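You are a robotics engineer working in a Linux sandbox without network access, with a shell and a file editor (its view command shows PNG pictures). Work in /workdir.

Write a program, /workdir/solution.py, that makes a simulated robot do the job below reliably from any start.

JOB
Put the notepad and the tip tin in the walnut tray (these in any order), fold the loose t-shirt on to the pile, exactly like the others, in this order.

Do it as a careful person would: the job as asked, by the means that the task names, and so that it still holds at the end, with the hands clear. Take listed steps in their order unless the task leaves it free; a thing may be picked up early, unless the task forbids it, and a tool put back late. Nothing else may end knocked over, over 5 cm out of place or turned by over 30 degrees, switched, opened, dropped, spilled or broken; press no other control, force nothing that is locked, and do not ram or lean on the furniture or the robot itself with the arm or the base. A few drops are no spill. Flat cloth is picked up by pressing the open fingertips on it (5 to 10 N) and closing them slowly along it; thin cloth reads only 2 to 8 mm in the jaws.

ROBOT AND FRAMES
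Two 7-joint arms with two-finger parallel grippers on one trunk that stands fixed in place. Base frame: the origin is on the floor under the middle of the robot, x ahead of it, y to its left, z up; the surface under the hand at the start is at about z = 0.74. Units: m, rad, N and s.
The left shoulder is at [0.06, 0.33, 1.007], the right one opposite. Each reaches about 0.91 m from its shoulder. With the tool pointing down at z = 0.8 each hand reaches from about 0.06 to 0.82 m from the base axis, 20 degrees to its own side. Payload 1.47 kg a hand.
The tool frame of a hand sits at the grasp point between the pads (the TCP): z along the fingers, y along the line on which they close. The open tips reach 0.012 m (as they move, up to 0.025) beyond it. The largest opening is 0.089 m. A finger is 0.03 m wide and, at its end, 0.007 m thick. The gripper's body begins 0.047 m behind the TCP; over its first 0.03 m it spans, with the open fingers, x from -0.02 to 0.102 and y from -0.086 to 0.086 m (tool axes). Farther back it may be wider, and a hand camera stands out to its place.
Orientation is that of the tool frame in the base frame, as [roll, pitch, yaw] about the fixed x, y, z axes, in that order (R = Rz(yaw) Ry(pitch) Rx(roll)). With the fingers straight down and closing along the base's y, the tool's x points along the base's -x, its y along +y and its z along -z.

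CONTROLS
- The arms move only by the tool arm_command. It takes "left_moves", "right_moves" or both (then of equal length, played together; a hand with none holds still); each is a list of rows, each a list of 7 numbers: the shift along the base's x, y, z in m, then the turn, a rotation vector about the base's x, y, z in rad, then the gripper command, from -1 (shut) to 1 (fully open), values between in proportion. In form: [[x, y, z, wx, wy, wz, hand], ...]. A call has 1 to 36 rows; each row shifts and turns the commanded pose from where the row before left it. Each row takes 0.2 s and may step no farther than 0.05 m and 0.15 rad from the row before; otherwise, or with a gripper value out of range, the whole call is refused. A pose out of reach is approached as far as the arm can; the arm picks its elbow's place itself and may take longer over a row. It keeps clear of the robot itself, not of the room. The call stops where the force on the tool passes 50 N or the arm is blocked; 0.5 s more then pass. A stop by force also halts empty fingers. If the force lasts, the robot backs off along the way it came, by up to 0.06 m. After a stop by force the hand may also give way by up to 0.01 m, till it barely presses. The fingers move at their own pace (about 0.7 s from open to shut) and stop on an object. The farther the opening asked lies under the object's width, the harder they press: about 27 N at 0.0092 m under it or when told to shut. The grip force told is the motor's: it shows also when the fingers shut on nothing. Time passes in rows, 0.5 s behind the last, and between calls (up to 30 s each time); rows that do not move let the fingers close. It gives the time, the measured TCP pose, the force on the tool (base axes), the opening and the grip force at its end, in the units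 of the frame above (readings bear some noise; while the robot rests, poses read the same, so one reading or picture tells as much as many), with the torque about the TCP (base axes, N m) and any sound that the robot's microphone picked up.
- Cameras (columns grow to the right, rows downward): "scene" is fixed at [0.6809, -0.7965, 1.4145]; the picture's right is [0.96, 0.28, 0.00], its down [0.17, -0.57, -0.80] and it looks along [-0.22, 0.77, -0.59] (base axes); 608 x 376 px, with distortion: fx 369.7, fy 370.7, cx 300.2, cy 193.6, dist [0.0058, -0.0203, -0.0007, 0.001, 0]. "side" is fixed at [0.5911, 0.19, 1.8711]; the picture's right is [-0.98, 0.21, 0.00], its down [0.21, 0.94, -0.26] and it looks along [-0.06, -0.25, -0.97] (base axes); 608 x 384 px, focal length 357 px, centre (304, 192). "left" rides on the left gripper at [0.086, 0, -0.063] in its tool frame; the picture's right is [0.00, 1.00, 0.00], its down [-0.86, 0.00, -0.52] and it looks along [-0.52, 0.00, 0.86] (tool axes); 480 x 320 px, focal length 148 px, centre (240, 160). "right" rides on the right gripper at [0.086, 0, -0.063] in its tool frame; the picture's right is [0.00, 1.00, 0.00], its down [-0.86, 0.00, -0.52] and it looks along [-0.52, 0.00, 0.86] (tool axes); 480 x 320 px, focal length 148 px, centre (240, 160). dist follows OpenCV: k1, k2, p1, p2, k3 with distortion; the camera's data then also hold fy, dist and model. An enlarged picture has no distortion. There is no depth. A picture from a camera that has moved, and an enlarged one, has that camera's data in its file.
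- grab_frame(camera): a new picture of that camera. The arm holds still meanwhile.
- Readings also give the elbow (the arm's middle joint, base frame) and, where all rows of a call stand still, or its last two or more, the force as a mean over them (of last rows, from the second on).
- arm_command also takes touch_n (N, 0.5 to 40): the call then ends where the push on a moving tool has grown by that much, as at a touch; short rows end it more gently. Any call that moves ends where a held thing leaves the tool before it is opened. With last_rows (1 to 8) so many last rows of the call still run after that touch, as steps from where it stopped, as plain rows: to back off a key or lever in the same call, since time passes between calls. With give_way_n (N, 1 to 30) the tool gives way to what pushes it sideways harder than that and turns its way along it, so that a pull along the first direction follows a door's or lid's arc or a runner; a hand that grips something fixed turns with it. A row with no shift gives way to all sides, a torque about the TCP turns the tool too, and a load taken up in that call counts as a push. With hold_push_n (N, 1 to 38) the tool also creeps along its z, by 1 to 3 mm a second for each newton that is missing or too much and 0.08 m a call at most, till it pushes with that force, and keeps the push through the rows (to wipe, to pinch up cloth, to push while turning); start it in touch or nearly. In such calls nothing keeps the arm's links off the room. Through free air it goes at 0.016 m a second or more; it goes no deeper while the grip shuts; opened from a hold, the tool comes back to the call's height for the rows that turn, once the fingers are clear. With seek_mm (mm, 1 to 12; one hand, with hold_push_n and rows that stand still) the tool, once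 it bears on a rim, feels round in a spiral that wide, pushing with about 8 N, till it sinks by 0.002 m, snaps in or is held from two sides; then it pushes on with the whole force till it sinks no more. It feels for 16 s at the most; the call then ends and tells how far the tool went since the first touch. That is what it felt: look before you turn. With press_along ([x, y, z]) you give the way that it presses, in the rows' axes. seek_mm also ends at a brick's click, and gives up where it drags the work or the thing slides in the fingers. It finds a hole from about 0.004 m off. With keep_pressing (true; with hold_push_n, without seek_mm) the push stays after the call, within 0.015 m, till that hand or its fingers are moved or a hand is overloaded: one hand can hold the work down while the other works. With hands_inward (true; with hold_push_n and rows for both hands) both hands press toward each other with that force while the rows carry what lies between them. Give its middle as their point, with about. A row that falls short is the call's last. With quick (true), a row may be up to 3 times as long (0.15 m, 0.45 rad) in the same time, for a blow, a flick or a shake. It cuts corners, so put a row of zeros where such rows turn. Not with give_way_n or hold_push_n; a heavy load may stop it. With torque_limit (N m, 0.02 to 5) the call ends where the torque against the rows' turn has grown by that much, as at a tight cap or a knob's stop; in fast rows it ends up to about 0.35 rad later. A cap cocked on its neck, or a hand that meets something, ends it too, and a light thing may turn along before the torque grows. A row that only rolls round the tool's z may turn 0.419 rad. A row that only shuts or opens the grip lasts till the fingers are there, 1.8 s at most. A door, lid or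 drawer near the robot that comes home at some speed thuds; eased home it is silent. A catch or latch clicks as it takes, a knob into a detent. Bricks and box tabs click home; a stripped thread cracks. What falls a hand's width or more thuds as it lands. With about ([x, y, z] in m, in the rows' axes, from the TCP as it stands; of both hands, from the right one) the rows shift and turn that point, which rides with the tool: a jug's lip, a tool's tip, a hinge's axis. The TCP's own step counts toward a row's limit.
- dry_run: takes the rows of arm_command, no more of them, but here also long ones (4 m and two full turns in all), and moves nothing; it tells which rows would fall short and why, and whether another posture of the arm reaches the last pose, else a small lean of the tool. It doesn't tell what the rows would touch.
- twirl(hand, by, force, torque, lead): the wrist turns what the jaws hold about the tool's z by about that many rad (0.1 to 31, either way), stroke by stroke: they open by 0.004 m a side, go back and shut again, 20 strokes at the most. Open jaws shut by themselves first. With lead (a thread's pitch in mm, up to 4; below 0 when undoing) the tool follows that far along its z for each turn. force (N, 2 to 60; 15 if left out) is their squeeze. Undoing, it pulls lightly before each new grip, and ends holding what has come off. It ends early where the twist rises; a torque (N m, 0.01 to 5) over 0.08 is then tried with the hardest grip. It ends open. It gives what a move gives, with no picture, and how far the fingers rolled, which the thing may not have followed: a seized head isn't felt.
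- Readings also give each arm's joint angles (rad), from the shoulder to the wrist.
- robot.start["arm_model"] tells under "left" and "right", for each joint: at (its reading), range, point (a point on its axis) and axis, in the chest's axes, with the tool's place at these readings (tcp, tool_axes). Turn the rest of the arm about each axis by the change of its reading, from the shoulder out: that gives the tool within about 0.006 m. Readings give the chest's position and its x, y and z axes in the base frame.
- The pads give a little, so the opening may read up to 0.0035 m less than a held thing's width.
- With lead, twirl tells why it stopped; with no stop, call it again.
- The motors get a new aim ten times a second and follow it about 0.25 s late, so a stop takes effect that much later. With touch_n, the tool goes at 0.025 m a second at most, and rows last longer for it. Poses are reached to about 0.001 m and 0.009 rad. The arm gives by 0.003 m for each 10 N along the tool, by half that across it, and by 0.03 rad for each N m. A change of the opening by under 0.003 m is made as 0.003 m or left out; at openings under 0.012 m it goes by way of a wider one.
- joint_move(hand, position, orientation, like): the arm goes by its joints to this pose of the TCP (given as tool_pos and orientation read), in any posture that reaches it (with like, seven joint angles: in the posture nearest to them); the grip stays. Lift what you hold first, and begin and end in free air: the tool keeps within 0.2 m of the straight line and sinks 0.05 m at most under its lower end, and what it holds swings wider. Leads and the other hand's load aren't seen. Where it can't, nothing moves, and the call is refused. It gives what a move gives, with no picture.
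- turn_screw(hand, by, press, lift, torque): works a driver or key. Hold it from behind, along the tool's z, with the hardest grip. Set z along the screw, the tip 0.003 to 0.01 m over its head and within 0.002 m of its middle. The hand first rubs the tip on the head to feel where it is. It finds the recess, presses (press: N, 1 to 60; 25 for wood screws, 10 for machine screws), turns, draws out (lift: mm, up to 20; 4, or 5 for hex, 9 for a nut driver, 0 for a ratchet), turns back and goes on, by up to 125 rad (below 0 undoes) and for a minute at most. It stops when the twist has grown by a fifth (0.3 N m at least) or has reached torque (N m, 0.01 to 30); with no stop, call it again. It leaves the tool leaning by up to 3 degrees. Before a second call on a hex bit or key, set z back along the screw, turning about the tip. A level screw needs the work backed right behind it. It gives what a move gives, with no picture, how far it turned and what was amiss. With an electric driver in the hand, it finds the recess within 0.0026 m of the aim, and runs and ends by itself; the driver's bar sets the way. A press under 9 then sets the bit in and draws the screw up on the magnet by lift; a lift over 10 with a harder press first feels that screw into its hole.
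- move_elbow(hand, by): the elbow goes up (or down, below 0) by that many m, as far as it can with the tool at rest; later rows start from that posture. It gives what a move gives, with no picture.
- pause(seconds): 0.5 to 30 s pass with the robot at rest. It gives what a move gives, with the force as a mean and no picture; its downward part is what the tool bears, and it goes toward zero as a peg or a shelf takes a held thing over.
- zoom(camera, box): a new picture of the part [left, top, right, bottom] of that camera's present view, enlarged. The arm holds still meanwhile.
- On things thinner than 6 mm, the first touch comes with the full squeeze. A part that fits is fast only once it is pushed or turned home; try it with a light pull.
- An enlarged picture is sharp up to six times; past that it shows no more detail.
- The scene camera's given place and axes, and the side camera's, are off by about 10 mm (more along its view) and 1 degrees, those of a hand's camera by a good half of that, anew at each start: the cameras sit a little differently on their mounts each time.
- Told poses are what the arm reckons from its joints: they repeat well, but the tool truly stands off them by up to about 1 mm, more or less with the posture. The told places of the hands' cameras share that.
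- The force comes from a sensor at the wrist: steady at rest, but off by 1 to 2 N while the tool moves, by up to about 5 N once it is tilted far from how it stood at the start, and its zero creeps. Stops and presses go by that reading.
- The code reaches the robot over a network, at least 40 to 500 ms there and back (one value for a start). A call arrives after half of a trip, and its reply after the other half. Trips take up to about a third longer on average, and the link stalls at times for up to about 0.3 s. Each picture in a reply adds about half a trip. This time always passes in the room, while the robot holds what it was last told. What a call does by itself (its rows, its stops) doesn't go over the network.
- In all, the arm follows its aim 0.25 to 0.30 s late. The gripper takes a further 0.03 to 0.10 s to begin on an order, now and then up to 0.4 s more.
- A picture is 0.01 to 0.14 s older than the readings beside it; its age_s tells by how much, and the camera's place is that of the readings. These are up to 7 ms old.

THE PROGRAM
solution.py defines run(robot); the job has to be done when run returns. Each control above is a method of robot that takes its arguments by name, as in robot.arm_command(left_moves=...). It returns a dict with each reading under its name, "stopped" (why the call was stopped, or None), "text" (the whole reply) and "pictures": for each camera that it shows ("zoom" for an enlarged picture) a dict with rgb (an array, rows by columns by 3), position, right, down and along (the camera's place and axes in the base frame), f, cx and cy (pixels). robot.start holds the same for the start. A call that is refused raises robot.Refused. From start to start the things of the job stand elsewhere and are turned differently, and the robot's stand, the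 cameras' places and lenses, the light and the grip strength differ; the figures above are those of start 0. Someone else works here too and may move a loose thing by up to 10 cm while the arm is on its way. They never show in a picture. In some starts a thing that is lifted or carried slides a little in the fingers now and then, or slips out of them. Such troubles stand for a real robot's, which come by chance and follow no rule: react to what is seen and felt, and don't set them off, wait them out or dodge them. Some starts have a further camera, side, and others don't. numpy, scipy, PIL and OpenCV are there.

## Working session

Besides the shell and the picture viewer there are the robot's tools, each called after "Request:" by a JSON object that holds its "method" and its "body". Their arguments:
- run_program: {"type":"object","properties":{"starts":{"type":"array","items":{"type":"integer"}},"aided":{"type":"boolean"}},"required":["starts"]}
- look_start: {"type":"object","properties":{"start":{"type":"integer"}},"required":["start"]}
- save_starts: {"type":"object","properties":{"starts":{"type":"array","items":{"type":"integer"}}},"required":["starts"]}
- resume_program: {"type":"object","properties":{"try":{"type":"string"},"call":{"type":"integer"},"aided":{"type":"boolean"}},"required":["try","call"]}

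Start 0 reads:
t: 0.0
left_tool_pos: [0.4261, 0.1807, 1.0287]
left_orientation: [3.141, 0.0, 3.141]
left_ft_force: [0.0, 0.0, 0.0]
left_wrist_torque: [0.0, 0.0, 0.0]
left_width: 0.0887
left_gripper_force: 0.0
left_joint angles: [0.682, -0.291, -0.258, 2.152, -0.077, 1.274, -2.686]
left_elbow: [0.041, 0.363, 1.3021]
right_tool_pos: [0.3668, -0.1372, 1.1088]
right_orientation: [-3.141, 0.0, -3.141]
right_ft_force: [0.0, 0.0, 0.0]
right_wrist_torque: [0.0, 0.0, 0.0]
right_width: 0.0887
right_gripper_force: 0.1
right_joint angles: [1.007, -0.412, -0.344, 2.009, -0.134, 1.522, -2.445]
right_elbow: [0.0358, -0.3998, 1.2951]
chest position: [-0.0, 0.0002, 1.0069]
chest axes: [[1.0, -0.0002, 0.0], [0.0002, 1.0, 0.0], [0.0, 0.0, 1.0]]
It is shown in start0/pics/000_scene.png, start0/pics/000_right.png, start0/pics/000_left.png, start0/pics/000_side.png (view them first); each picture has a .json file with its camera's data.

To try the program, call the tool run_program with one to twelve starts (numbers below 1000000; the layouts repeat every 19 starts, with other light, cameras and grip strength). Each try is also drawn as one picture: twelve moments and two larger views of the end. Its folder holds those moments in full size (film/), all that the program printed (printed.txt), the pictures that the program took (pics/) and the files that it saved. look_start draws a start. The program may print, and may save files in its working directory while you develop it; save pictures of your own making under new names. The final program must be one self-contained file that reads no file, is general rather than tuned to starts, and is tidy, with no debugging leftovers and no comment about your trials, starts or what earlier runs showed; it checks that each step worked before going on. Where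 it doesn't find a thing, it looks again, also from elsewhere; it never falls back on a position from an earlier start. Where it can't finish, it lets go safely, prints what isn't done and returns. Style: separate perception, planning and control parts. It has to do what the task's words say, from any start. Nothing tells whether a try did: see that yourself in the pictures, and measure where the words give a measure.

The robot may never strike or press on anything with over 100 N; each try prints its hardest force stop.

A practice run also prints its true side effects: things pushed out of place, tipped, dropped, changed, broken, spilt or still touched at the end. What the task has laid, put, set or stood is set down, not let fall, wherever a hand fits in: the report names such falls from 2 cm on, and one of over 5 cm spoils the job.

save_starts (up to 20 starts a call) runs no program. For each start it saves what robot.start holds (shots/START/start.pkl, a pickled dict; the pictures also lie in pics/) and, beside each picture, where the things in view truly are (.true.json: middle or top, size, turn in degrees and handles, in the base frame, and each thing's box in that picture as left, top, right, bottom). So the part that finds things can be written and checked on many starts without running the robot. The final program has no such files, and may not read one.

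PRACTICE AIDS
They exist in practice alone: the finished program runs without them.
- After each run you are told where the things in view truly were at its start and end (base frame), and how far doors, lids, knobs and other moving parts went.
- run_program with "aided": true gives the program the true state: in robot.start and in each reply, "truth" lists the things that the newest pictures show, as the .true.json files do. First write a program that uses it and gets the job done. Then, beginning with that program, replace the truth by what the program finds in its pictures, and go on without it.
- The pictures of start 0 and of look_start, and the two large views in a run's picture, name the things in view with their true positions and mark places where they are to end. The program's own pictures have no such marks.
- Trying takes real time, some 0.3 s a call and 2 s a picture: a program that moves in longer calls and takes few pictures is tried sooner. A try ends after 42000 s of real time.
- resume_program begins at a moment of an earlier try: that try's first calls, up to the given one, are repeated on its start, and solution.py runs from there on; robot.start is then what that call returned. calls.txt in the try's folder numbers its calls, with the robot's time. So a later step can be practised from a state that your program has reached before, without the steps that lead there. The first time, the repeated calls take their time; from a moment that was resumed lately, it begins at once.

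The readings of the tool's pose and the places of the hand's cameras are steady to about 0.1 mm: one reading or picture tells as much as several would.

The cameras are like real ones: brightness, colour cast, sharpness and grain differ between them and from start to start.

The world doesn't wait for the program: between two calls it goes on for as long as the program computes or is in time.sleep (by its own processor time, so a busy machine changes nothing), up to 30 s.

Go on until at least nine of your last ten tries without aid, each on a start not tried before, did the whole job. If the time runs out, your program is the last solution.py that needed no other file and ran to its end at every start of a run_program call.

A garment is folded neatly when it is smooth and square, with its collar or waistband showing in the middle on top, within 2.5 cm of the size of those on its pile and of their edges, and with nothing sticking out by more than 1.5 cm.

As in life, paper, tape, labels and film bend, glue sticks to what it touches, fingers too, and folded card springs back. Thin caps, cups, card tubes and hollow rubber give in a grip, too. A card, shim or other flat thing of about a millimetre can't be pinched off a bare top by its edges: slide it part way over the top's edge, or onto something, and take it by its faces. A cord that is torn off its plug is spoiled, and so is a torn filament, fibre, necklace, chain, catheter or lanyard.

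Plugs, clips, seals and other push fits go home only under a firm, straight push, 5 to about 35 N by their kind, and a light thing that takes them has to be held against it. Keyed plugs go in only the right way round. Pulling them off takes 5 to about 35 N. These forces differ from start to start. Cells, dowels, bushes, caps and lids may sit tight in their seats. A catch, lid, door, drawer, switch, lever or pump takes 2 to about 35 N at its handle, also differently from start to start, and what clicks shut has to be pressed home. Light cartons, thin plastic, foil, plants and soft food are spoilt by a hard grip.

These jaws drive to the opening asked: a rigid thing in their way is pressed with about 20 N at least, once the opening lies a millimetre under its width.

```bash
cd /workdir; ls -laR . | head -50; nproc; free -g; python3 -c "import numpy, scipy, cv2, PIL; print(numpy.__version__, scipy.__version__, cv2.__version__, PIL.__version__)"; python3 --version; pip list 2>/dev/null
```

```text
.:
total 16
drwxr-xr-x  4 agent agent 4096 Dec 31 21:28 .
drwxr-xr-x 22 root  root  4096 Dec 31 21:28 ..
drwxr-xr-x  2 agent agent 4096 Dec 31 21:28 pics
drwxr-xr-x  3 agent agent 4096 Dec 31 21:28 start0

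./pics:
total 8
drwxr-xr-x 2 agent agent 4096 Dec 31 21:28 .
drwxr-xr-x 4 agent agent 4096 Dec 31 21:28 ..

./start0:
total 12
drwxr-xr-x 3 agent agent 4096 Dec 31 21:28 .
drwxr-xr-x 4 agent agent 4096 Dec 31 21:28 ..
drwxr-xr-x 2 agent agent 4096 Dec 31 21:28 pics

./start0/pics:
total 1052
drwxr-xr-x 2 agent agent   4096 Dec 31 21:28 .
drwxr-xr-x 3 agent agent   4096 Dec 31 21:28 ..
-rw-r--r-- 1 agent agent    197 Jan  1  1970 000_left.json
-rw-r--r-- 1 agent agent 224643 Jan  1  1970 000_left.png
-rw-r--r-- 1 agent agent    195 Jan  1  1970 000_right.json
-rw-r--r-- 1 agent agent 205832 Jan  1  1970 000_right.png
-rw-r--r-- 1 agent agent    275 Jan  1  1970 000_scene.json
-rw-r--r-- 1 agent agent 322855 Jan  1  1970 000_scene.png
-rw-r--r-- 1 agent agent    194 Jan  1  1970 000_side.json
-rw-r--r-- 1 agent agent 294713 Jan  1  1970 000_side.png
2
               total        used        free      shared  buff/cache   available
Mem:               3           0           3           0           0           3
Swap:              0           0           0
2.3.5 1.16.1 4.12.0 12.3.0
Python 3.13.15
```

View /workdir/start0/pics/000_scene.png

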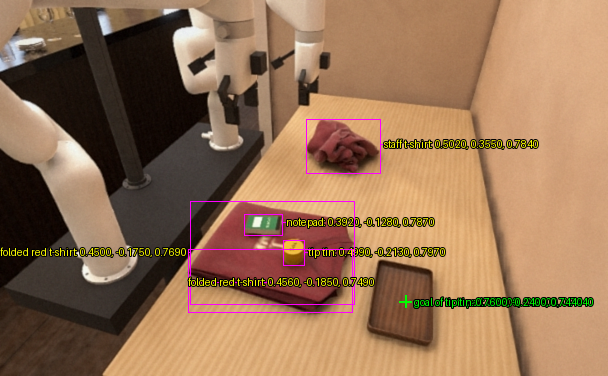

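View /workdir/start0/pics/000_side.png

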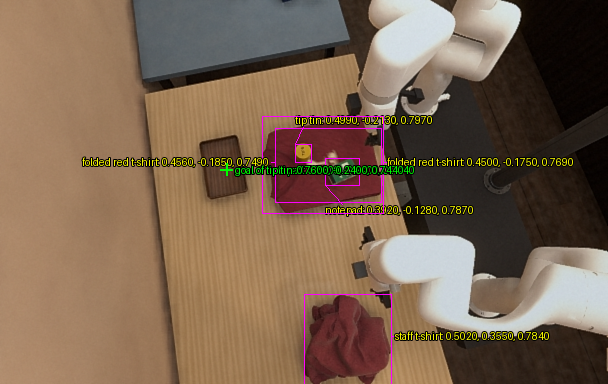

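View /workdir/start0/pics/000_left.png

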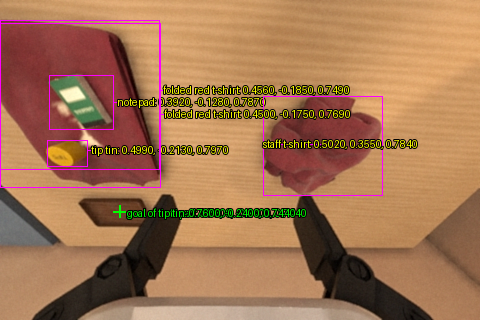

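View /workdir/start0/pics/000_right.png

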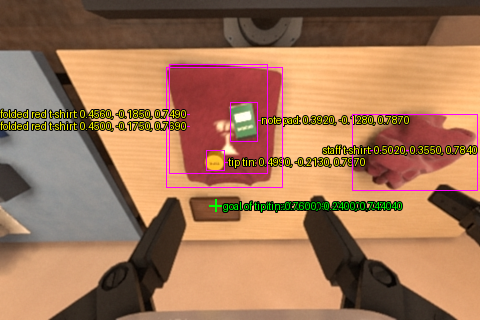

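Request:
{"method": "save_starts", "body": {"starts": [0,1,2,3,4,5,6,7,8,9,10,11,12,13,14,15,16,17,18]}}

```text
shots/0: start.pkl, pics/000_scene.true.json, pics/000_right.true.json, pics/000_left.true.json, pics/000_side.true.json
shots/1: start.pkl, pics/000_scene.true.json, pics/000_right.true.json, pics/000_left.true.json, pics/000_side.true.json
shots/2: start.pkl, pics/000_scene.true.json, pics/000_right.true.json, pics/000_left.true.json, pics/000_side.true.json
shots/3: start.pkl, pics/000_scene.true.json, pics/000_right.true.json, pics/000_left.true.json, pics/000_side.true.json
shots/4: start.pkl, pics/000_scene.true.json, pics/000_right.true.json, pics/000_left.true.json, pics/000_side.true.json
shots/5: start.pkl, pics/000_scene.true.json, pics/000_right.true.json, pics/000_left.true.json, pics/000_side.true.json
shots/6: start.pkl, pics/000_scene.true.json, pics/000_right.true.json, pics/000_left.true.json, pics/000_side.true.json
shots/7: start.pkl, pics/000_scene.true.json, pics/000_right.true.json, pics/000_left.true.json, pics/000_side.true.json
shots/8: start.pkl, pics/000_scene.true.json, pics/000_right.true.json, pics/000_left.true.json, pics/000_side.true.json
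shots/9: start.pkl, pics/000_scene.true.json, pics/000_right.true.json, pics/000_left.true.json, pics/000_side.true.json
shots/10: start.pkl, pics/000_scene.true.json, pics/000_right.true.json, pics/000_left.true.json, pics/000_side.true.json
shots/11: start.pkl, pics/000_scene.true.json, pics/000_right.true.json, pics/000_left.true.json, pics/000_side.true.json
shots/12: start.pkl, pics/000_scene.true.json, pics/000_right.true.json, pics/000_left.true.json, pics/000_side.true.json
shots/13: start.pkl, pics/000_scene.true.json, pics/000_right.true.json, pics/000_left.true.json, pics/000_side.true.json
shots/14: start.pkl, pics/000_scene.true.json, pics/000_right.true.json, pics/000_left.true.json, pics/000_side.true.json
shots/15: start.pkl, pics/000_scene.true.json, pics/000_right.true.json, pics/000_left.true.json, pics/000_side.true.json
shots/16: start.pkl, pics/000_scene.true.json, pics/000_right.true.json, pics/000_left.true.json, pics/000_side.true.json
shots/17: start.pkl, pics/000_scene.true.json, pics/000_right.true.json, pics/000_left.true.json, pics/000_side.true.json
shots/18: start.pkl, pics/000_scene.true.json, pics/000_right.true.json, pics/000_left.true.json, pics/000_side.true.json
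```

```bash
cd /workdir; cat start0/pics/*.json
```

```text
{"position": [0.3396, 0.1803, 1.0916], "right": [-0.0005, 1.0, -0.0004], "down": [0.8557, 0.0005, 0.5175], "along": [0.5175, -0.0001, -0.8557], "f": 147.8, "cx": 240.0, "cy": 160.0, "age_s": 0.052}{"position": [0.2807, -0.138, 1.1724], "right": [-0.0007, 1.0, 0.0002], "down": [0.8555, 0.0005, 0.5179], "along": [0.5179, 0.0005, -0.8555], "f": 147.8, "cx": 240.0, "cy": 160.0, "age_s": 0.026}{"position": [0.6809, -0.7965, 1.4145], "right": [0.9605, 0.2783, 0.0], "down": [0.1652, -0.5701, -0.8048], "along": [-0.2239, 0.773, -0.5936], "f": 369.7, "cx": 300.2, "cy": 193.6, "fy": 370.7, "dist": [0.0058, -0.0203, -0.0007, 0.001, 0], "model": "radial", "age_s": 0.039}{"position": [0.5911, 0.19, 1.8711], "right": [-0.9767, 0.2145, 0.0], "down": [0.2071, 0.9429, -0.261], "along": [-0.056, -0.2549, -0.9653], "f": 357.1, "cx": 304.0, "cy": 192.0, "age_s": 0.043}
```

```bash
cd /workdir; ls shots/0 shots/0/pics; cat shots/0/pics/000_scene.true.json; echo; python3 -c "
import pickle
d=pickle.load(open('shots/0/start.pkl','rb'))
for k,v in d.items():
    if k=='pictures':
        for c,p in v.items(): print(c,{a:(b.shape if a=='rgb' else b) for a,b in p.items()})
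    else: print(k,v)
"
mkdir -p tmp; python3 -c "
import cv2,numpy as np
for cam in ['scene','side']:
  for g in range(2):
    ims=[]
    for s in range(g*10,min(19,g*10+10)):
        im=cv2.imread(f'shots/{s}/pics/000_{cam}.png')
        im=cv2.resize(im,(608,384)) if im is not None else np.zeros((384,608,3),np.uint8)
        cv2.putText(im,str(s),(5,25),0,1,(0,255,0),2); ims.append(im)
    while len(ims)<12: ims.append(np.zeros_like(ims[0]))
    cv2.imwrite(f'tmp/{cam}{g}.png',np.vstack([np.hstack(ims[i*3:i*3+3]) for i in range(4)]))
"
```

```text
shots/0:
pics
start.pkl

shots/0/pics:
000_left.json
000_left.png
000_left.true.json
000_right.json
000_right.png
000_right.true.json
000_scene.json
000_scene.png
000_scene.true.json
000_side.json
000_side.png
000_side.true.json
{"time_s": 0.0, "things": [{"name": "notepad", "centre": [0.392, -0.128, 0.787], "size": [0.055, 0.09, 0.016], "yaw": -78.0, "tilt": 0, "foot_top_z": [0.779, 0.795], "box": [244, 214, 282, 235]}, {"name": "walnut tray", "top": [0.76, -0.24, 0.744], "size": [0.192, 0.122], "yaw": -90.0}, {"name": "tip tin", "centre": [0.499, -0.213, 0.797], "size": [0.05, 0.05, 0.036], "yaw": -92.0, "tilt": 0, "foot_top_z": [0.779, 0.815], "box": [283, 240, 304, 265]}, {"name": "staff t-shirt", "centre": [0.502, 0.355, 0.784], "corners": [[0.621, 0.449, 0.747], [0.464, 0.491, 0.748], [0.383, 0.324, 0.776], [0.571, 0.248, 0.748]], "top_z": 0.857, "own_corners": [[0.535, 0.293, 0.741], [0.464, 0.491, 0.748], [0.542, 0.425, 0.741], [0.545, 0.385, 0.741]], "lies_open": 0.14, "neck": [0.548, 0.444, 0.741], "box": [306, 119, 380, 173]}, {"name": "folded red t-shirt", "centre": [0.45, -0.175, 0.769], "size": [0.286, 0.372, 0.02], "yaw": -91.0, "tilt": 0, "foot_top_z": [0.76, 0.779], "box": [190, 201, 354, 304]}, {"name": "folded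 red t-shirt", "centre": [0.456, -0.185, 0.749], "size": [0.286, 0.372, 0.02], "yaw": -94.0, "tilt": 0, "foot_top_z": [0.736, 0.762], "box": [188, 249, 352, 312]}]}
stopped None
text t: 0.0
left_tool_pos: [0.4261, 0.1807, 1.0287]
left_orientation: [3.141, 0.0, 3.141]
left_ft_force: [0.0, 0.0, 0.0]
left_wrist_torque: [0.0, 0.0, 0.0]
left_width: 0.0887
left_gripper_force: 0.0
left_joint angles: [0.682, -0.291, -0.258, 2.152, -0.077, 1.274, -2.686]
left_elbow: [0.041, 0.363, 1.3021]
right_tool_pos: [0.3668, -0.1372, 1.1088]
right_orientation: [-3.141, 0.0, -3.141]
right_ft_force: [0.0, 0.0, 0.0]
right_wrist_torque: [0.0, 0.0, 0.0]
right_width: 0.0887
right_gripper_force: 0.1
right_joint angles: [1.007, -0.412, -0.344, 2.009, -0.134, 1.522, -2.445]
right_elbow: [0.0358, -0.3998, 1.2951]
chest position: [-0.0, 0.0002, 1.0069]
chest axes: [[1.0, -0.0002, 0.0], [0.0002, 1.0, 0.0], [0.0, 0.0, 1.0]]
t 0.0
left_tool_pos [0.4261, 0.1807, 1.0287]
left_orientation [3.141, 0.0, 3.141]
left_ft_force [0.0, 0.0, 0.0]
left_wrist_torque [0.0, 0.0, 0.0]
left_width 0.0887
left_gripper_force 0.0
left_joint angles [0.682, -0.291, -0.258, 2.152, -0.077, 1.274, -2.686]
left_elbow [0.041, 0.363, 1.3021]
right_tool_pos [0.3668, -0.1372, 1.1088]
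right_orientation [-3.141, 0.0, -3.141]
right_ft_force [0.0, 0.0, 0.0]
right_wrist_torque [0.0, 0.0, 0.0]
right_width 0.0887
right_gripper_force 0.1
right_joint angles [1.007, -0.412, -0.344, 2.009, -0.134, 1.522, -2.445]
right_elbow [0.0358, -0.3998, 1.2951]
chest position [-0.0, 0.0002, 1.0069]
chest axes [[1.0, -0.0002, 0.0], [0.0002, 1.0, 0.0], [0.0, 0.0, 1.0]]
scene {'position': array([ 0.6809, -0.7965,  1.4145]), 'right': array([0.9605, 0.2783, 0.    ]), 'down': array([ 0.1652, -0.5701, -0.8048]), 'along': array([-0.2239,  0.773 , -0.5936]), 'f': 369.7, 'cx': 300.2, 'cy': 193.6, 'fy': 370.7, 'dist': array([ 0.0058, -0.0203, -0.0007,  0.001 ,  0.    ]), 'model': 'radial', 'age_s': 0.039, 'rgb': (376, 608, 3)}
right {'position': array([ 0.2807, -0.138 ,  1.1724]), 'right': array([-7.e-04,  1.e+00,  2.e-04]), 'down': array([8.555e-01, 5.000e-04, 5.179e-01]), 'along': array([ 5.179e-01,  5.000e-04, -8.555e-01]), 'f': 147.8, 'cx': 240.0, 'cy': 160.0, 'age_s': 0.026, 'rgb': (320, 480, 3)}
left {'position': array([0.3396, 0.1803, 1.0916]), 'right': array([-5.e-04,  1.e+00, -4.e-04]), 'down': array([8.557e-01, 5.000e-04, 5.175e-01]), 'along': array([ 5.175e-01, -1.000e-04, -8.557e-01]), 'f': 147.8, 'cx': 240.0, 'cy': 160.0, 'age_s': 0.052, 'rgb': (320, 480, 3)}
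side {'position': array([0.5911, 0.19  , 1.8711]), 'right': array([-0.9767,  0.2145,  0.    ]), 'down': array([ 0.2071,  0.9429, -0.261 ]), 'along': array([-0.056 , -0.2549, -0.9653]), 'f': 357.1, 'cx': 304.0, 'cy': 192.0, 'age_s': 0.043, 'rgb': (384, 608, 3)}
arm_model {'left': {'at': [0.68155, -0.29147, -0.25883, 2.15182, -0.07697, 1.27322, -2.68606], 'range': [[-3.05433, 3.05433], [-2.02458, 2.05949], [-3.05433, 3.05433], [-0.05236, 3.15905], [-3.05433, 3.05433], [-1.65806, 3.10669], [-3.05433, 3.05433]], 'point': [[0.06, 0.33, 0.0], [0.06, 0.33, 0.0], [-0.0054, 0.383, 0.2806], [0.0408, 0.3629, 0.2952], [0.3578, 0.2141, 0.2686], [0.3578, 0.2141, 0.2686], [0.426, 0.1807, 0.1715]], 'axis': [[0.0, 0.0, -1.0], [0.63, 0.7766, 0.0], [0.2231, -0.181, -0.9578], [0.4186, 0.9052, -0.0736], [-0.8584, 0.4208, 0.2935], [0.4402, 0.8979, 0.0], [0.0003, -0.0001, 1.0]], 'slides': [False, False, False, False, False, False, False], 'tcp': [0.426, 0.1807, 0.0217], 'tool_axes': [[-1.0, 0.0002, 0.0003], [0.0002, 1.0, 0.0001], [-0.0003, 0.0001, -1.0]]}, 'right': {'at': [1.00636, -0.4112, -0.34296, 2.00922, -0.13474, 1.52158, -2.44521], 'range': [[-3.05433, 3.05433], [-2.02458, 2.05949], [-3.05433, 3.05433], [-0.05236, 3.15905], [-3.05433, 3.05433], [-1.65806, 3.10669], [-3.05433, 3.05433]], 'point': [[0.06, -0.33, 0.0], [0.06, -0.33, 0.0], [-0.0026, -0.4289, 0.2686], [0.0365, -0.4001, 0.2883], [0.3085, -0.1862, 0.3485], [0.3085, -0.1862, 0.3485], [0.3668, -0.1374, 0.2516]], 'axis': [[0.0, 0.0, 1.0], [-0.8449, 0.5349, 0.0], [-0.2138, -0.3377, 0.9166], [-0.6308, 0.7642, 0.1344], [0.7662, 0.6408, -0.0483], [-0.6416, 0.7671, 0.0002], [0.0005, 0.0007, -1.0]], 'slides': [False, False, False, False, False, False, False], 'tcp': [0.3669, -0.1373, 0.1018], 'tool_axes': [[-1.0, -0.0001, -0.0005], [-0.0001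, 1.0, 0.0007], [0.0005, 0.0007, -1.0]]}}
```

View /workdir/tmp/scene0.png

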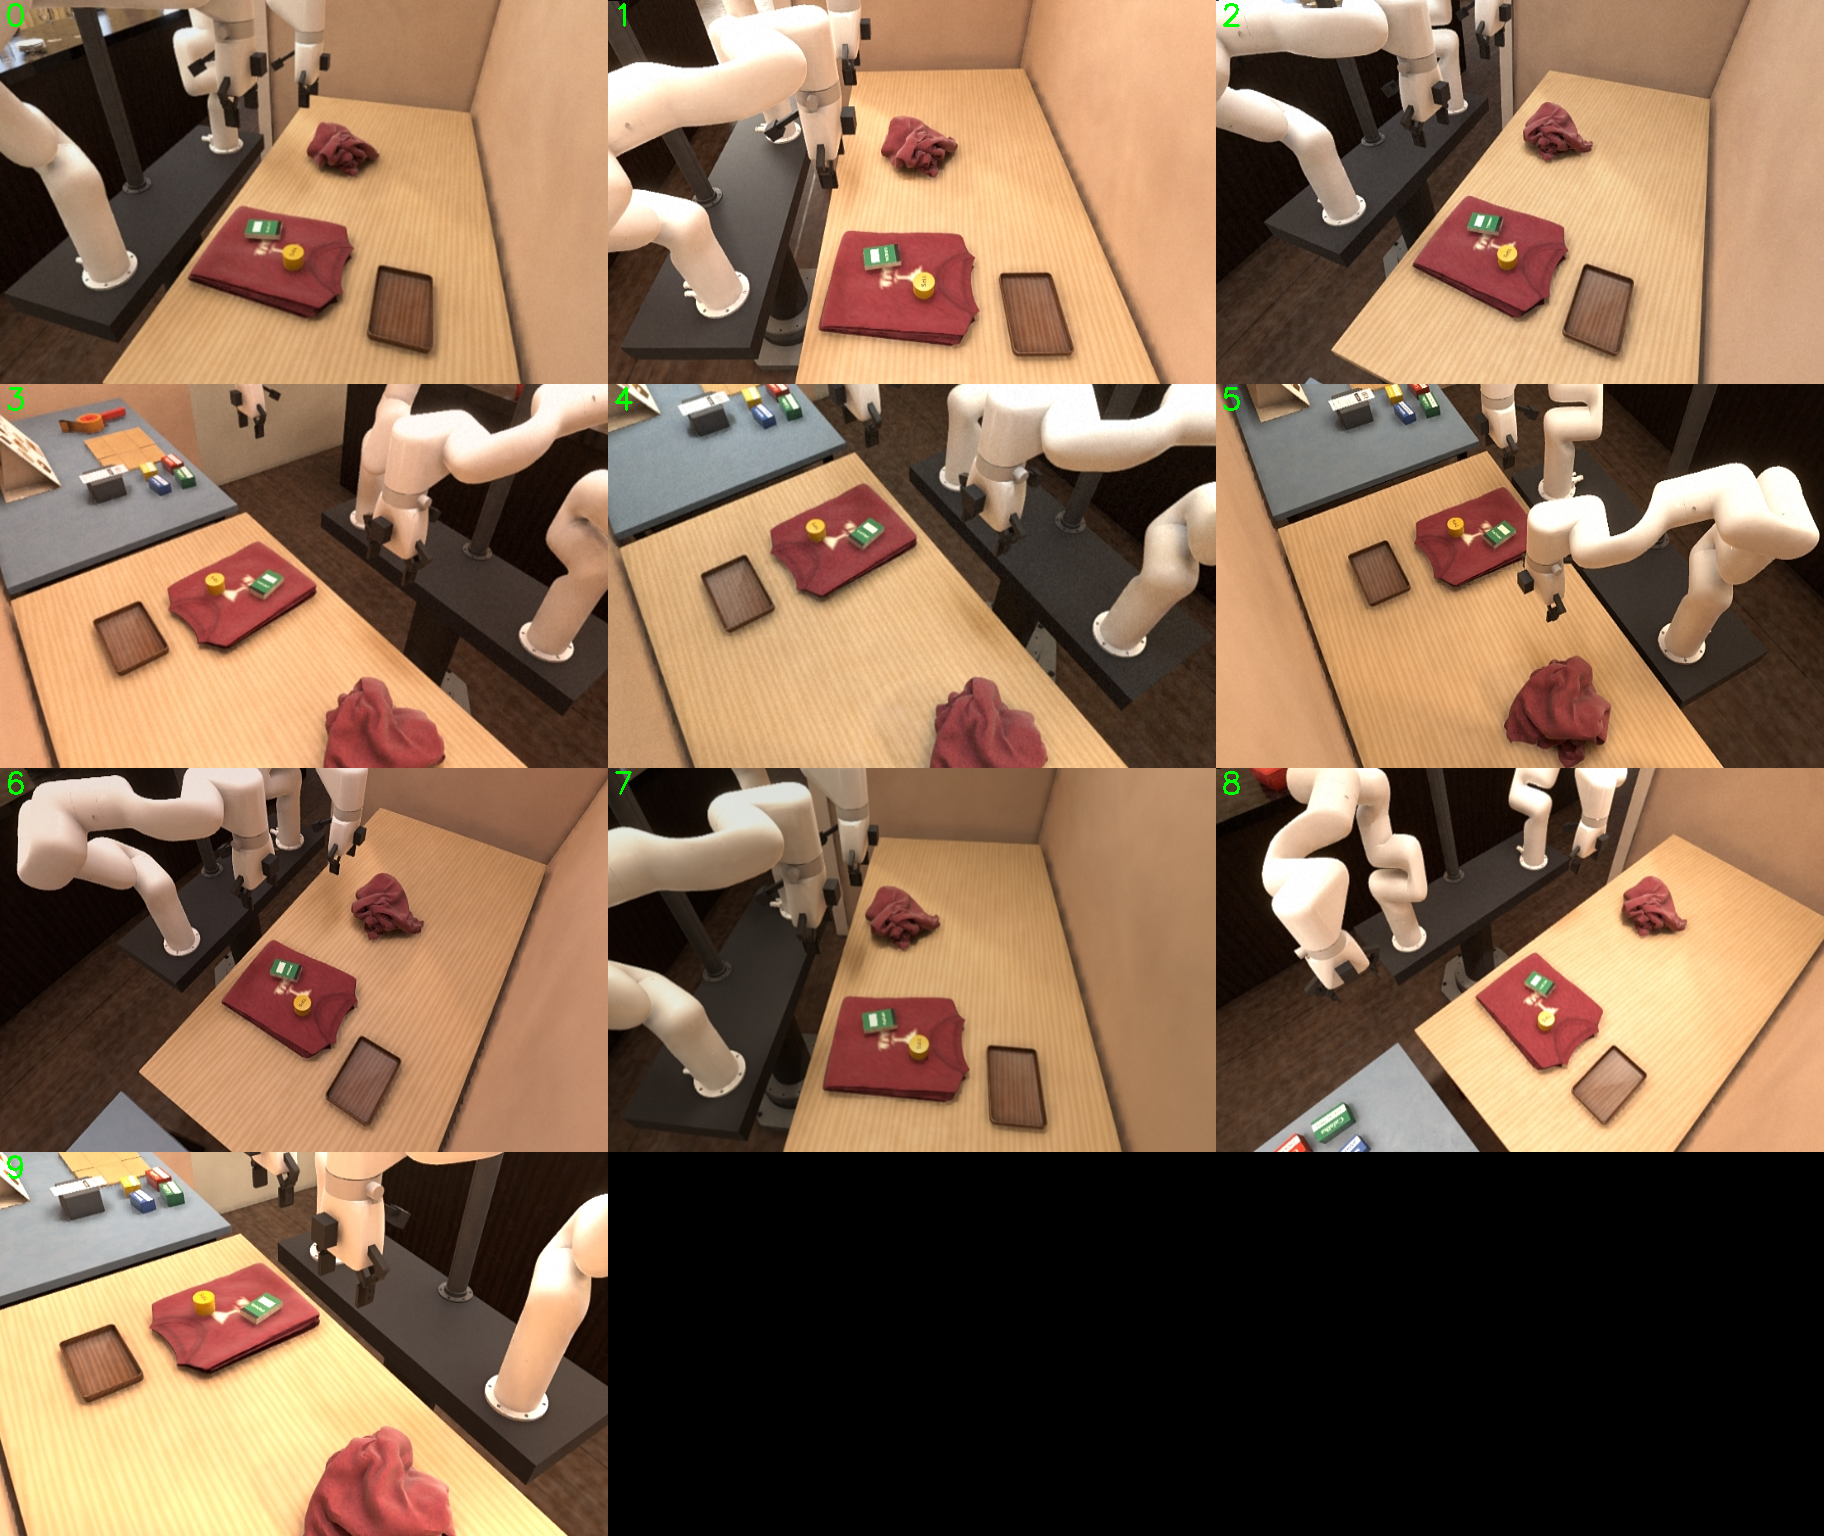

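View /workdir/tmp/side0.png

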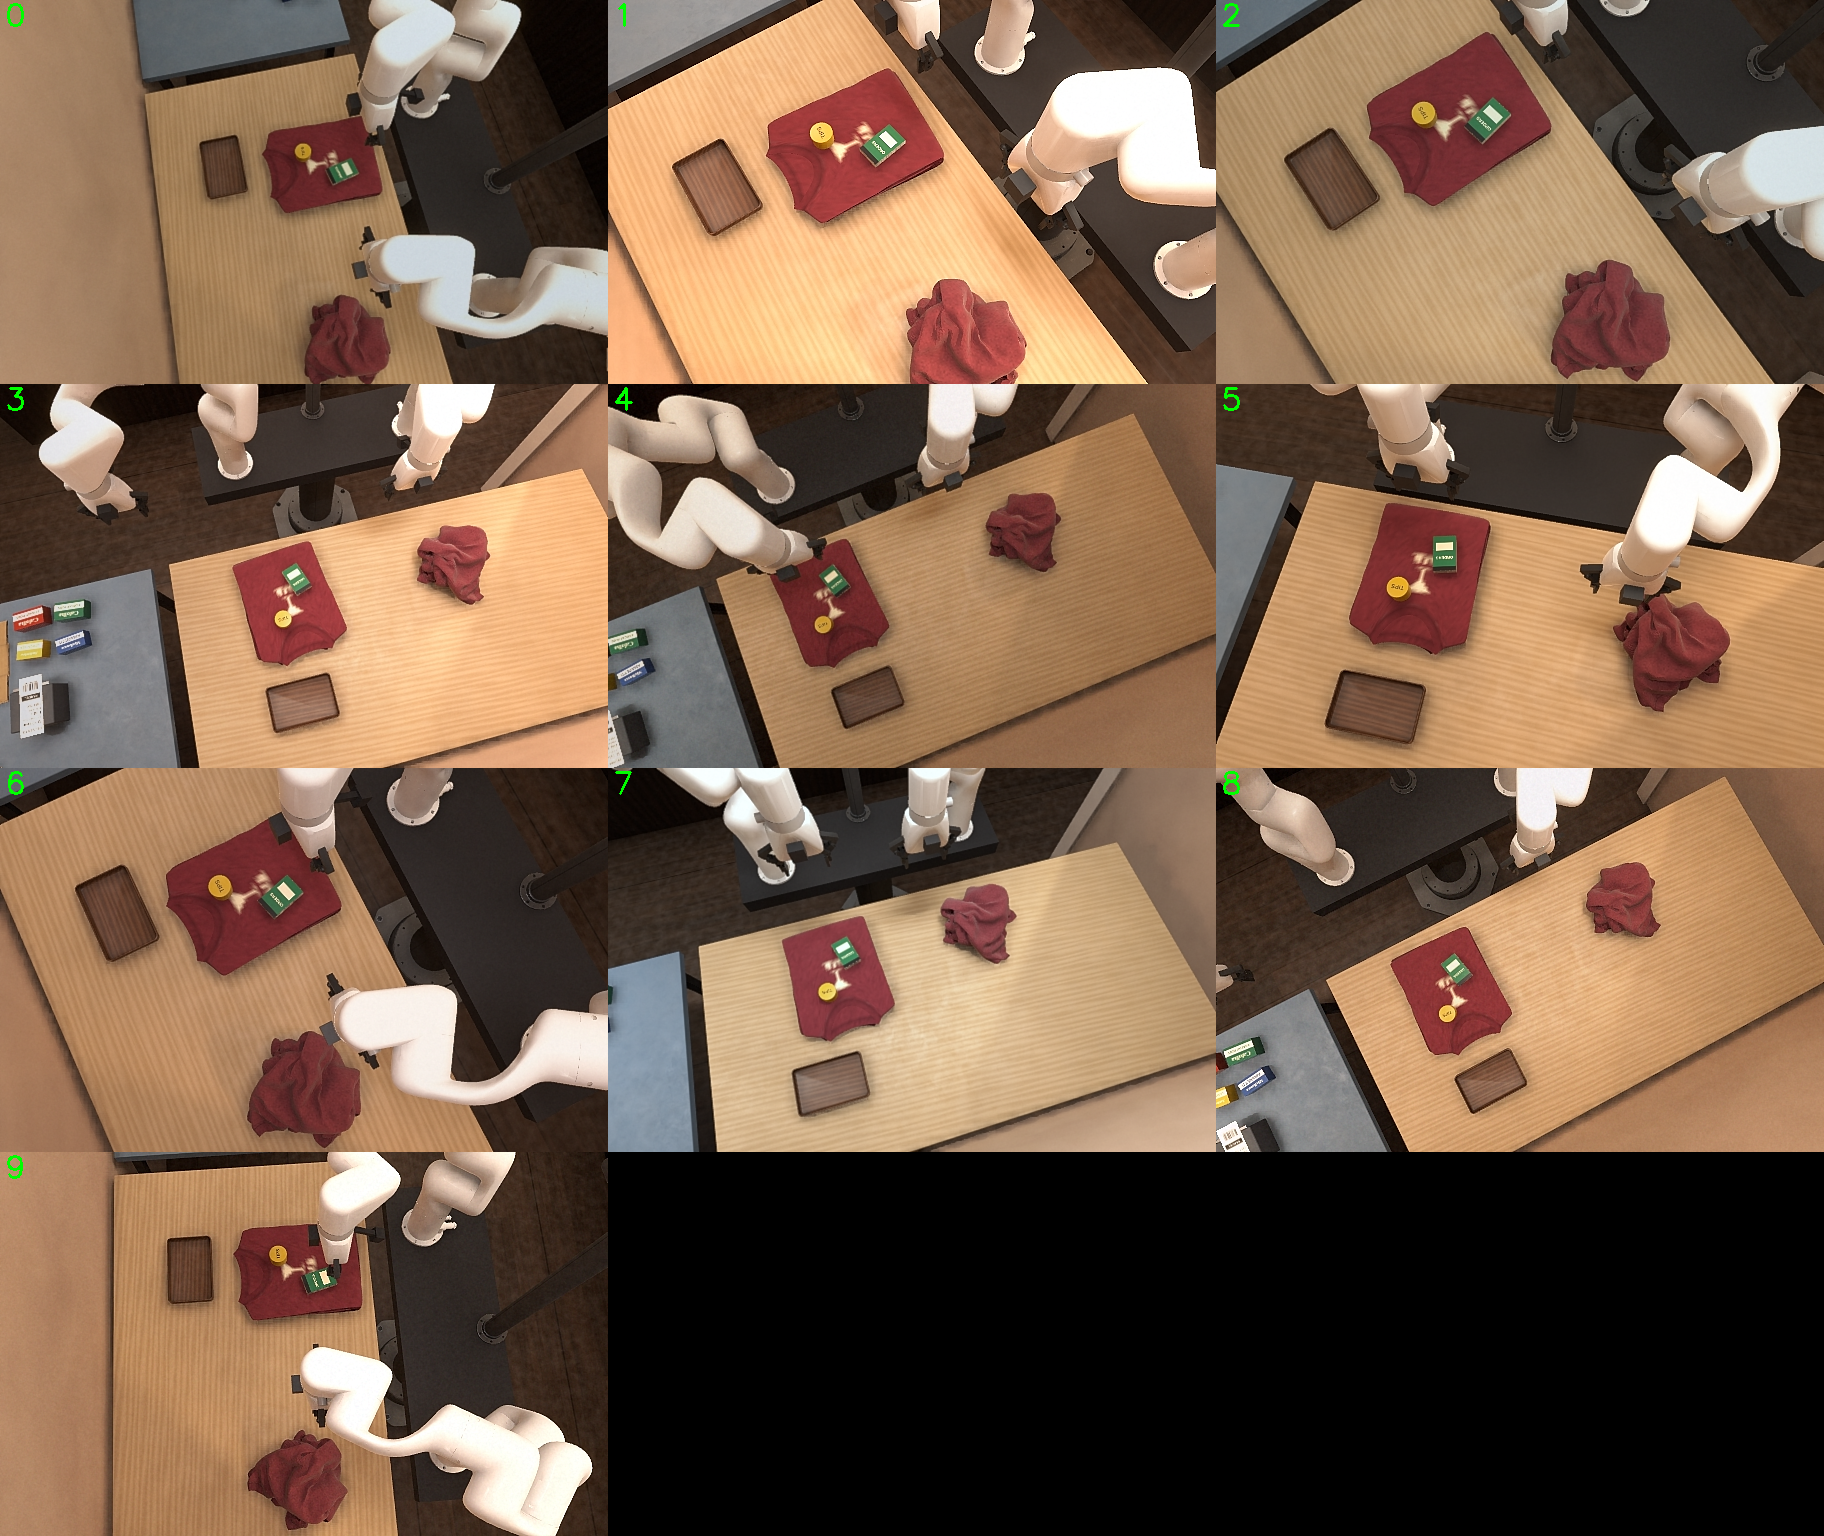

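```bash
cd /workdir; python3 -c "
import pickle,json,glob,os,numpy as np
for s in range(19):
    T={}
    for f in glob.glob(f'shots/{s}/pics/*.true.json'):
        for t in json.load(open(f))['things']:
            k=t['name']
            if k.startswith('folded'): k+=str(round(t['centre'][2],2))
            T[k]=t
    d=pickle.load(open(f'shots/{s}/start.pkl','rb'))
    print(s,'L',d['left_tool_pos'],'R',d['right_tool_pos'],'chest',d['chest position'],'cam',d['pictures']['scene']['position'].round(2), d['pictures']['side']['position'].round(2))
    print('   ',' | '.join(f\"{k[:7]} {t.get('centre',t.get('top'))} {t.get('yaw','')}\" for k,t in sorted(T.items()) if k!='staff t-shirt'))
    t=T['staff t-shirt']; print('   ',t['centre'],t['own_corners'],t['neck'],t['lies_open'],t['top_z'])
"
```

```text
0 L [0.4261, 0.1807, 1.0287] R [0.3668, -0.1372, 1.1088] chest [-0.0, 0.0002, 1.0069] cam [ 0.68 -0.8   1.41] [0.59 0.19 1.87]
    folded  [0.456, -0.185, 0.749] -94.0 | folded  [0.45, -0.175, 0.769] -91.0 | notepad [0.392, -0.128, 0.787] -78.0 | tip tin [0.499, -0.213, 0.797] -92.0 | walnut  [0.76, -0.24, 0.744] -90.0
    [0.502, 0.355, 0.784] [[0.535, 0.293, 0.741], [0.464, 0.491, 0.748], [0.542, 0.425, 0.741], [0.545, 0.385, 0.741]] [0.548, 0.444, 0.741] 0.14 0.857
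1 L [0.385, 0.0703, 1.111] R [0.3789, -0.2652, 1.0911] chest [-0.0001, -0.0001, 1.007] cam [ 0.55 -0.85  1.57] [0.69 0.19 1.84]
    folded  [0.514, -0.32, 0.749] -97.0 | folded  [0.509, -0.306, 0.769] -94.0 | notepad [0.454, -0.257, 0.787] -81.0 | tip tin [0.556, -0.347, 0.797] -95.0 | walnut  [0.81, -0.39, 0.744] -90.0
    [0.551, 0.187, 0.784] [[0.576, 0.122, 0.741], [0.532, 0.328, 0.748], [0.601, 0.251, 0.741], [0.598, 0.212, 0.741]] [0.609, 0.269, 0.741] 0.14 0.857
2 L [0.3709, 0.1258, 1.1081] R [0.3914, -0.2461, 1.0629] chest [0.0, -0.0001, 1.007] cam [ 0.84 -0.8   1.52] [0.64 0.06 1.88]
    folded  [0.571, -0.301, 0.749] -94.0 | folded  [0.565, -0.29, 0.769] -92.0 | notepad [0.508, -0.243, 0.787] -79.0 | tip tin [0.614, -0.328, 0.797] -93.0 | walnut  [0.86, -0.34, 0.744] -90.0
    [0.54, 0.253, 0.784] [[0.543, 0.183, 0.741], [0.566, 0.392, 0.748], [0.607, 0.298, 0.741], [0.592, 0.262, 0.741]] [0.621, 0.313, 0.741] 0.14 0.857
3 L [0.4494, 0.1101, 1.0314] R [0.3338, -0.6225, 1.0242] chest [-0.0, 0.0, 1.007] cam [0.98 0.54 1.57] [ 0.86 -0.27  1.9 ]
    decaf b [0.47, -0.93, 0.761] -95.0 | notepad [0.548, -0.219, 0.787] -71.0 | tip tin [0.665, -0.288, 0.797] -85.0 | walnut  [0.91, -0.29, 0.744] -90.0
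    [0.605, 0.286, 0.784] [[0.617, 0.217, 0.741], [0.614, 0.427, 0.748], [0.666, 0.339, 0.741], [0.656, 0.301, 0.741]] [0.678, 0.355, 0.741] 0.14 0.857
4 L [0.3749, 0.1113, 1.0998] R [0.4284, -0.2577, 1.1098] chest [-0.0002, 0.0, 1.0071] cam [0.79 0.49 1.73] [ 0.65 -0.06  1.9 ]
    folded  [0.51, -0.298, 0.749] -89.0 | folded  [0.505, -0.294, 0.769] -86.0 | notepad [0.443, -0.253, 0.787] -73.0 | tip tin [0.556, -0.327, 0.797] -87.0 | walnut  [0.81, -0.29, 0.744] -90.0
    [0.512, 0.356, 0.784] [[0.523, 0.287, 0.741], [0.521, 0.497, 0.748], [0.574, 0.409, 0.741], [0.563, 0.371, 0.741]] [0.585, 0.425, 0.741] 0.14 0.857
5 L [0.4282, 0.1755, 1.0216] R [0.3358, -0.2016, 1.1183] chest [-0.0, -0.0001, 1.0072] cam [0.78 0.69 1.98] [0.72 0.04 1.86]
    folded  [0.403, -0.271, 0.749] -92.0 | folded  [0.397, -0.263, 0.769] -89.0 | notepad [0.337, -0.218, 0.787] -77.0 | tip tin [0.447, -0.299, 0.797] -91.0 | walnut  [0.71, -0.29, 0.744] -90.0
    [0.451, 0.334, 0.784] [[0.434, 0.267, 0.741], [0.514, 0.461, 0.748], [0.528, 0.36, 0.741], [0.503, 0.329, 0.741]] [0.545, 0.37, 0.741] 0.14 0.857
6 L [0.4583, 0.0614, 0.9933] R [0.3926, -0.2443, 1.0777] chest [0.0001, 0.0, 1.0071] cam [ 0.83 -0.69  1.66] [0.54 0.02 1.89]
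    folded  [0.52, -0.294, 0.749] -89.0 | folded  [0.515, -0.289, 0.769] -87.0 | notepad [0.454, -0.247, 0.787] -74.0 | tip tin [0.567, -0.323, 0.797] -88.0 | walnut  [0.81, -0.39, 0.744] -90.0
    [0.59, 0.159, 0.784] [[0.595, 0.089, 0.741], [0.613, 0.298, 0.748], [0.657, 0.205, 0.741], [0.642, 0.168, 0.741]] [0.67, 0.22, 0.741] 0.14 0.857
7 L [0.3783, 0.1005, 1.0746] R [0.3491, -0.1773, 1.1128] chest [-0.0001, 0.0001, 1.0071] cam [ 0.59 -0.71  1.62] [ 0.89 -0.08  1.82]
    folded  [0.52, -0.209, 0.749] -89.0 | folded  [0.515, -0.204, 0.769] -87.0 | notepad [0.454, -0.162, 0.787] -74.0 | tip tin [0.566, -0.238, 0.797] -88.0 | walnut  [0.81, -0.29, 0.744] -90.0
    [0.454, 0.269, 0.784] [[0.465, 0.201, 0.741], [0.464, 0.41, 0.748], [0.516, 0.322, 0.741], [0.505, 0.284, 0.741]] [0.527, 0.338, 0.741] 0.14 0.857
8 L [0.4163, 0.2017, 1.0178] R [0.3721, -0.5811, 1.0741] chest [-0.0001, -0.0001, 1.0069] cam [ 0.94 -0.58  1.78] [0.69 0.02 1.96]
    decaf b [0.47, -0.83, 0.761] -95.0 | notepad [0.553, -0.123, 0.787] -78.0 | tip tin [0.661, -0.206, 0.797] -92.0 | walnut  [0.91, -0.19, 0.744] -90.0
    [0.601, 0.444, 0.784] [[0.621, 0.378, 0.741], [0.59, 0.585, 0.748], [0.654, 0.505, 0.741], [0.649, 0.466, 0.741]] [0.663, 0.523, 0.741] 0.14 0.857
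9 L [0.426, 0.1805, 1.0825] R [0.3692, -0.1285, 1.0907] chest [-0.0001, 0.0, 1.007] cam [0.85 0.68 1.54] [0.48 0.33 2.22]
    folded  [0.453, -0.217, 0.749] -90.0 | folded  [0.448, -0.211, 0.769] -88.0 | notepad [0.387, -0.168, 0.787] -75.0 | tip tin [0.498, -0.246, 0.797] -89.0 | walnut  [0.76, -0.24, 0.744] -90.0
    [0.471, 0.375, 0.784] [[0.462, 0.306, 0.741], [0.52, 0.507, 0.748], [0.545, 0.408, 0.741], [0.524, 0.374, 0.741]] [0.561, 0.42, 0.741] 0.14 0.857
10 L [0.4583, 0.0664, 0.9928] R [0.4675, -0.422, 1.0367] chest [0.0001, 0.0, 1.007] cam [0.85 0.72 1.89] [ 0.69 -0.15  1.89]
    folded  [0.463, -0.316, 0.749] -92.0 | folded  [0.457, -0.308, 0.769] -89.0 | notepad [0.397, -0.263, 0.787] -77.0 | tip tin [0.506, -0.344, 0.797] -91.0 | walnut  [0.76, -0.39, 0.751] -90.0
    [0.455, 0.106, 0.784] [[0.468, 0.038, 0.741], [0.458, 0.248, 0.748], [0.514, 0.162, 0.741], [0.505, 0.123, 0.741]] [0.525, 0.178, 0.741] 0.14 0.857
11 L [0.3734, 0.1181, 1.0892] R [0.3902, -0.2489, 1.0527] chest [-0.0001, 0.0, 1.007] cam [0.82 0.64 1.99] [0.43 0.02 1.89]
    folded  [0.464, -0.276, 0.749] -86.0 | folded  [0.46, -0.275, 0.769] -84.0 | notepad [0.396, -0.236, 0.787] -71.0 | tip tin [0.513, -0.306, 0.797] -85.0 | walnut  [0.76, -0.34, 0.744] -90.0
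    [0.5, 0.273, 0.784] [[0.494, 0.204, 0.741], [0.545, 0.407, 0.748], [0.573, 0.309, 0.741], [0.553, 0.275, 0.741]] [0.588, 0.322, 0.741] 0.14 0.857
12 L [0.4375, 0.1516, 1.0341] R [0.389, -0.2506, 1.052] chest [0.0001, 0.0001, 1.007] cam [0.8  0.62 1.54] [0.68 0.44 2.13]
    folded  [0.418, -0.246, 0.749] -90.0 | folded  [0.413, -0.241, 0.769] -87.0 | notepad [0.352, -0.198, 0.787] -74.0 | tip tin [0.464, -0.275, 0.797] -88.0 | walnut  [0.71, -0.29, 0.751] -90.0
    [0.399, 0.314, 0.784] [[0.404, 0.245, 0.741], [0.419, 0.454, 0.748], [0.464, 0.362, 0.741], [0.45, 0.325, 0.741]] [0.477, 0.377, 0.741] 0.14 0.857
13 L [0.436, 0.1577, 1.0341] R [0.3839, -0.2577, 1.0836] chest [0.0001, 0.0002, 1.0068] cam [ 0.74 -0.72  1.53] [0.47 0.42 2.17]
    folded  [0.414, -0.303, 0.749] -89.0 | folded  [0.409, -0.299, 0.769] -86.0 | notepad [0.347, -0.257, 0.787] -73.0 | tip tin [0.461, -0.332, 0.797] -87.0 | walnut  [0.71, -0.29, 0.744] -90.0
    [0.472, 0.293, 0.784] [[0.453, 0.226, 0.741], [0.539, 0.418, 0.748], [0.55, 0.316, 0.741], [0.524, 0.285, 0.741]] [0.567, 0.326, 0.741] 0.13 0.857
14 L [0.4846, 0.4448, 1.0292] R [0.4616, 0.0291, 1.0521] chest [0.0001, 0.0, 1.0069] cam [ 0.9  -0.35  1.58] [0.44 0.47 1.84]
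    folded  [0.516, 0.006, 0.749] -91.0 | folded  [0.509, 0.013, 0.769] -89.0 | notepad [0.449, 0.057, 0.787] -76.0 | tip tin [0.56, -0.023, 0.797] -90.0 | walnut  [0.81, 0.01, 0.744] -90.0
    [0.511, 0.594, 0.784] [[0.525, 0.526, 0.741], [0.513, 0.736, 0.748], [0.569, 0.65, 0.741], [0.561, 0.612, 0.741]] [0.58, 0.667, 0.741] 0.14 0.857
15 L [0.3747, 0.1128, 1.0987] R [0.434, -0.1633, 1.0625] chest [0.0001, 0.0001, 1.0068] cam [0.5  0.8  1.39] [0.57 0.08 1.88]
    folded  [0.419, -0.208, 0.749] -94.0 | folded  [0.414, -0.197, 0.769] -91.0 | notepad [0.356, -0.15, 0.787] -79.0 | tip tin [0.463, -0.235, 0.797] -93.0 | walnut  [0.71, -0.29, 0.751] -90.0
    [0.473, 0.314, 0.784] [[0.509, 0.255, 0.741], [0.427, 0.448, 0.748], [0.509, 0.387, 0.741], [0.514, 0.347, 0.741]] [0.514, 0.406, 0.741] 0.14 0.857
16 L [0.3784, 0.102, 1.0986] R [0.3785, -0.2649, 1.0759] chest [-0.0002, 0.0, 1.0071] cam [ 0.83 -0.88  1.92] [0.54 0.21 1.86]
    folded  [0.467, -0.29, 0.749] -88.0 | folded  [0.462, -0.286, 0.769] -86.0 | notepad [0.4, -0.245, 0.787] -73.0 | tip tin [0.514, -0.319, 0.797] -87.0 | walnut  [0.76, -0.34, 0.744] -90.0
    [0.407, 0.252, 0.784] [[0.412, 0.183, 0.741], [0.427, 0.392, 0.748], [0.472, 0.3, 0.741], [0.458, 0.263, 0.741]] [0.485, 0.315, 0.741] 0.13 0.857
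17 L [0.3698, 0.4235, 1.101] R [0.3882, 0.0515, 1.0772] chest [0.0, -0.0001, 1.0069] cam [-0.11  0.72  1.52] [0.45 0.49 2.21]
    folded  [0.425, 0.032, 0.749] -90.0 | folded  [0.42, 0.038, 0.769] -87.0 | notepad [0.359, 0.081, 0.787] -75.0 | tip tin [0.471, 0.003, 0.797] -89.0 | walnut  [0.71, 0.01, 0.744] -90.0
    [0.401, 0.6, 0.784] [[0.394, 0.531, 0.741], [0.448, 0.734, 0.748], [0.475, 0.635, 0.741], [0.454, 0.601, 0.741]] [0.49, 0.648, 0.741] 0.14 0.857
18 L [0.4498, 0.1087, 1.024] R [0.4059, -0.2223, 1.0318] chest [-0.0002, 0.0001, 1.0071] cam [ 0.84 -0.64  1.62] [0.57 0.2  1.86]
    folded  [0.509, -0.246, 0.749] -95.0 | folded  [0.504, -0.234, 0.769] -93.0 | notepad [0.447, -0.186, 0.787] -80.0 | tip tin [0.551, -0.273, 0.797] -94.0 | walnut  [0.81, -0.29, 0.744] -90.0
    [0.556, 0.291, 0.784] [[0.579, 0.225, 0.741], [0.54, 0.431, 0.748], [0.607, 0.354, 0.741], [0.603, 0.314, 0.741]] [0.615, 0.372, 0.741] 0.14 0.857
```

```bash
which gcc cc g++ clang tcc rustc go ffmpeg; python3 -c "
import pkgutil
print([m.name for m in pkgutil.iter_modules() if 'site-packages' in str(m.module_finder)])"; lscpu | head -20; df -h /workdir
```

```text
['OpenGL', 'PIL', 'absl', 'etils', 'fsspec', 'glfw', 'importlib_resources', 'mujoco', 'numpy', 'scipy', 'typing_extensions', 'zipp']
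Filesystem      Size  Used Avail Use% Mounted on
/dev/vda        252G  1.4G   80G   2% /which: no gcc in (/usr/local/sbin:/usr/local/bin:/usr/sbin:/usr/bin:/sbin:/bin)
which: no cc in (/usr/local/sbin:/usr/local/bin:/usr/sbin:/usr/bin:/sbin:/bin)
which: no g++ in (/usr/local/sbin:/usr/local/bin:/usr/sbin:/usr/bin:/sbin:/bin)
which: no clang in (/usr/local/sbin:/usr/local/bin:/usr/sbin:/usr/bin:/sbin:/bin)
which: no tcc in (/usr/local/sbin:/usr/local/bin:/usr/sbin:/usr/bin:/sbin:/bin)
which: no rustc in (/usr/local/sbin:/usr/local/bin:/usr/sbin:/usr/bin:/sbin:/bin)
which: no go in (/usr/local/sbin:/usr/local/bin:/usr/sbin:/usr/bin:/sbin:/bin)
which: no ffmpeg in (/usr/local/sbin:/usr/local/bin:/usr/sbin:/usr/bin:/sbin:/bin)
bash: lscpu: command not found
```

```bash
cd /workdir; cat > solution.py <<'EOF'
import numpy as np, time, json
def run(robot):
    t0=time.time()
    print(robot.start['truth'])
    r=robot.zoom(camera='side',box=[250,100,400,220]); print('zoom',time.time()-t0, r['text'], {k:(v['rgb'].shape,v['f']) for k,v in r['pictures'].items()})
    r=robot.zoom(camera='side',box=[290,284,410,384]); print('zoom',time.time()-t0)
    r=robot.zoom(camera='scene',box=[290,100,400,190]); print('zoom',time.time()-t0)
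    r=robot.zoom(camera='scene',box=[180,190,370,330]); print('zoom',time.time()-t0)
    r=robot.arm_command(left_moves=[[0.0,0.017,0.0,0,0,0,1]]*10); print('move',time.time()-t0); print(r['text']); print(r.keys(), r['pictures'].keys())
    r=robot.zoom(camera='left',box=[140,70,340,230]); print('zoom',time.time()-t0, {k:(v['rgb'].shape,v['f']) for k,v in r['pictures'].items()})
    r=robot.zoom(camera='left',box=[0,0,480,320]); print('zoom',time.time()-t0, {k:(v['rgb'].shape,v['f']) for k,v in r['pictures'].items()})
    r=robot.arm_command(left_moves=[[0.0076,0.0,-0.021,0,0,0,1]]*10); print('move',time.time()-t0); print(r['text'])
    r=robot.arm_command(left_moves=[[0,0,0,0,0,0,-1]]*2); print('close',time.time()-t0); print(r['text'])
    r=robot.arm_command(left_moves=[[0,0,0.03,0,0,0,-1]]*20); print('lift',time.time()-t0); print(r['text'])
    r=robot.pause(seconds=2); print('pause',time.time()-t0); print(r['text'])
    r=robot.grab_frame(camera='scene'); print('grab',time.time()-t0); print(r['text']); print(r['truth'])
    r=robot.grab_frame(camera='side'); print('grab',time.time()-t0)
    r=robot.dry_run(left_moves=[[0,0,0.1,0,0,0,-1]]*5); print('dry',time.time()-t0); print(r)
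EOF
```

```text
(no output)
```

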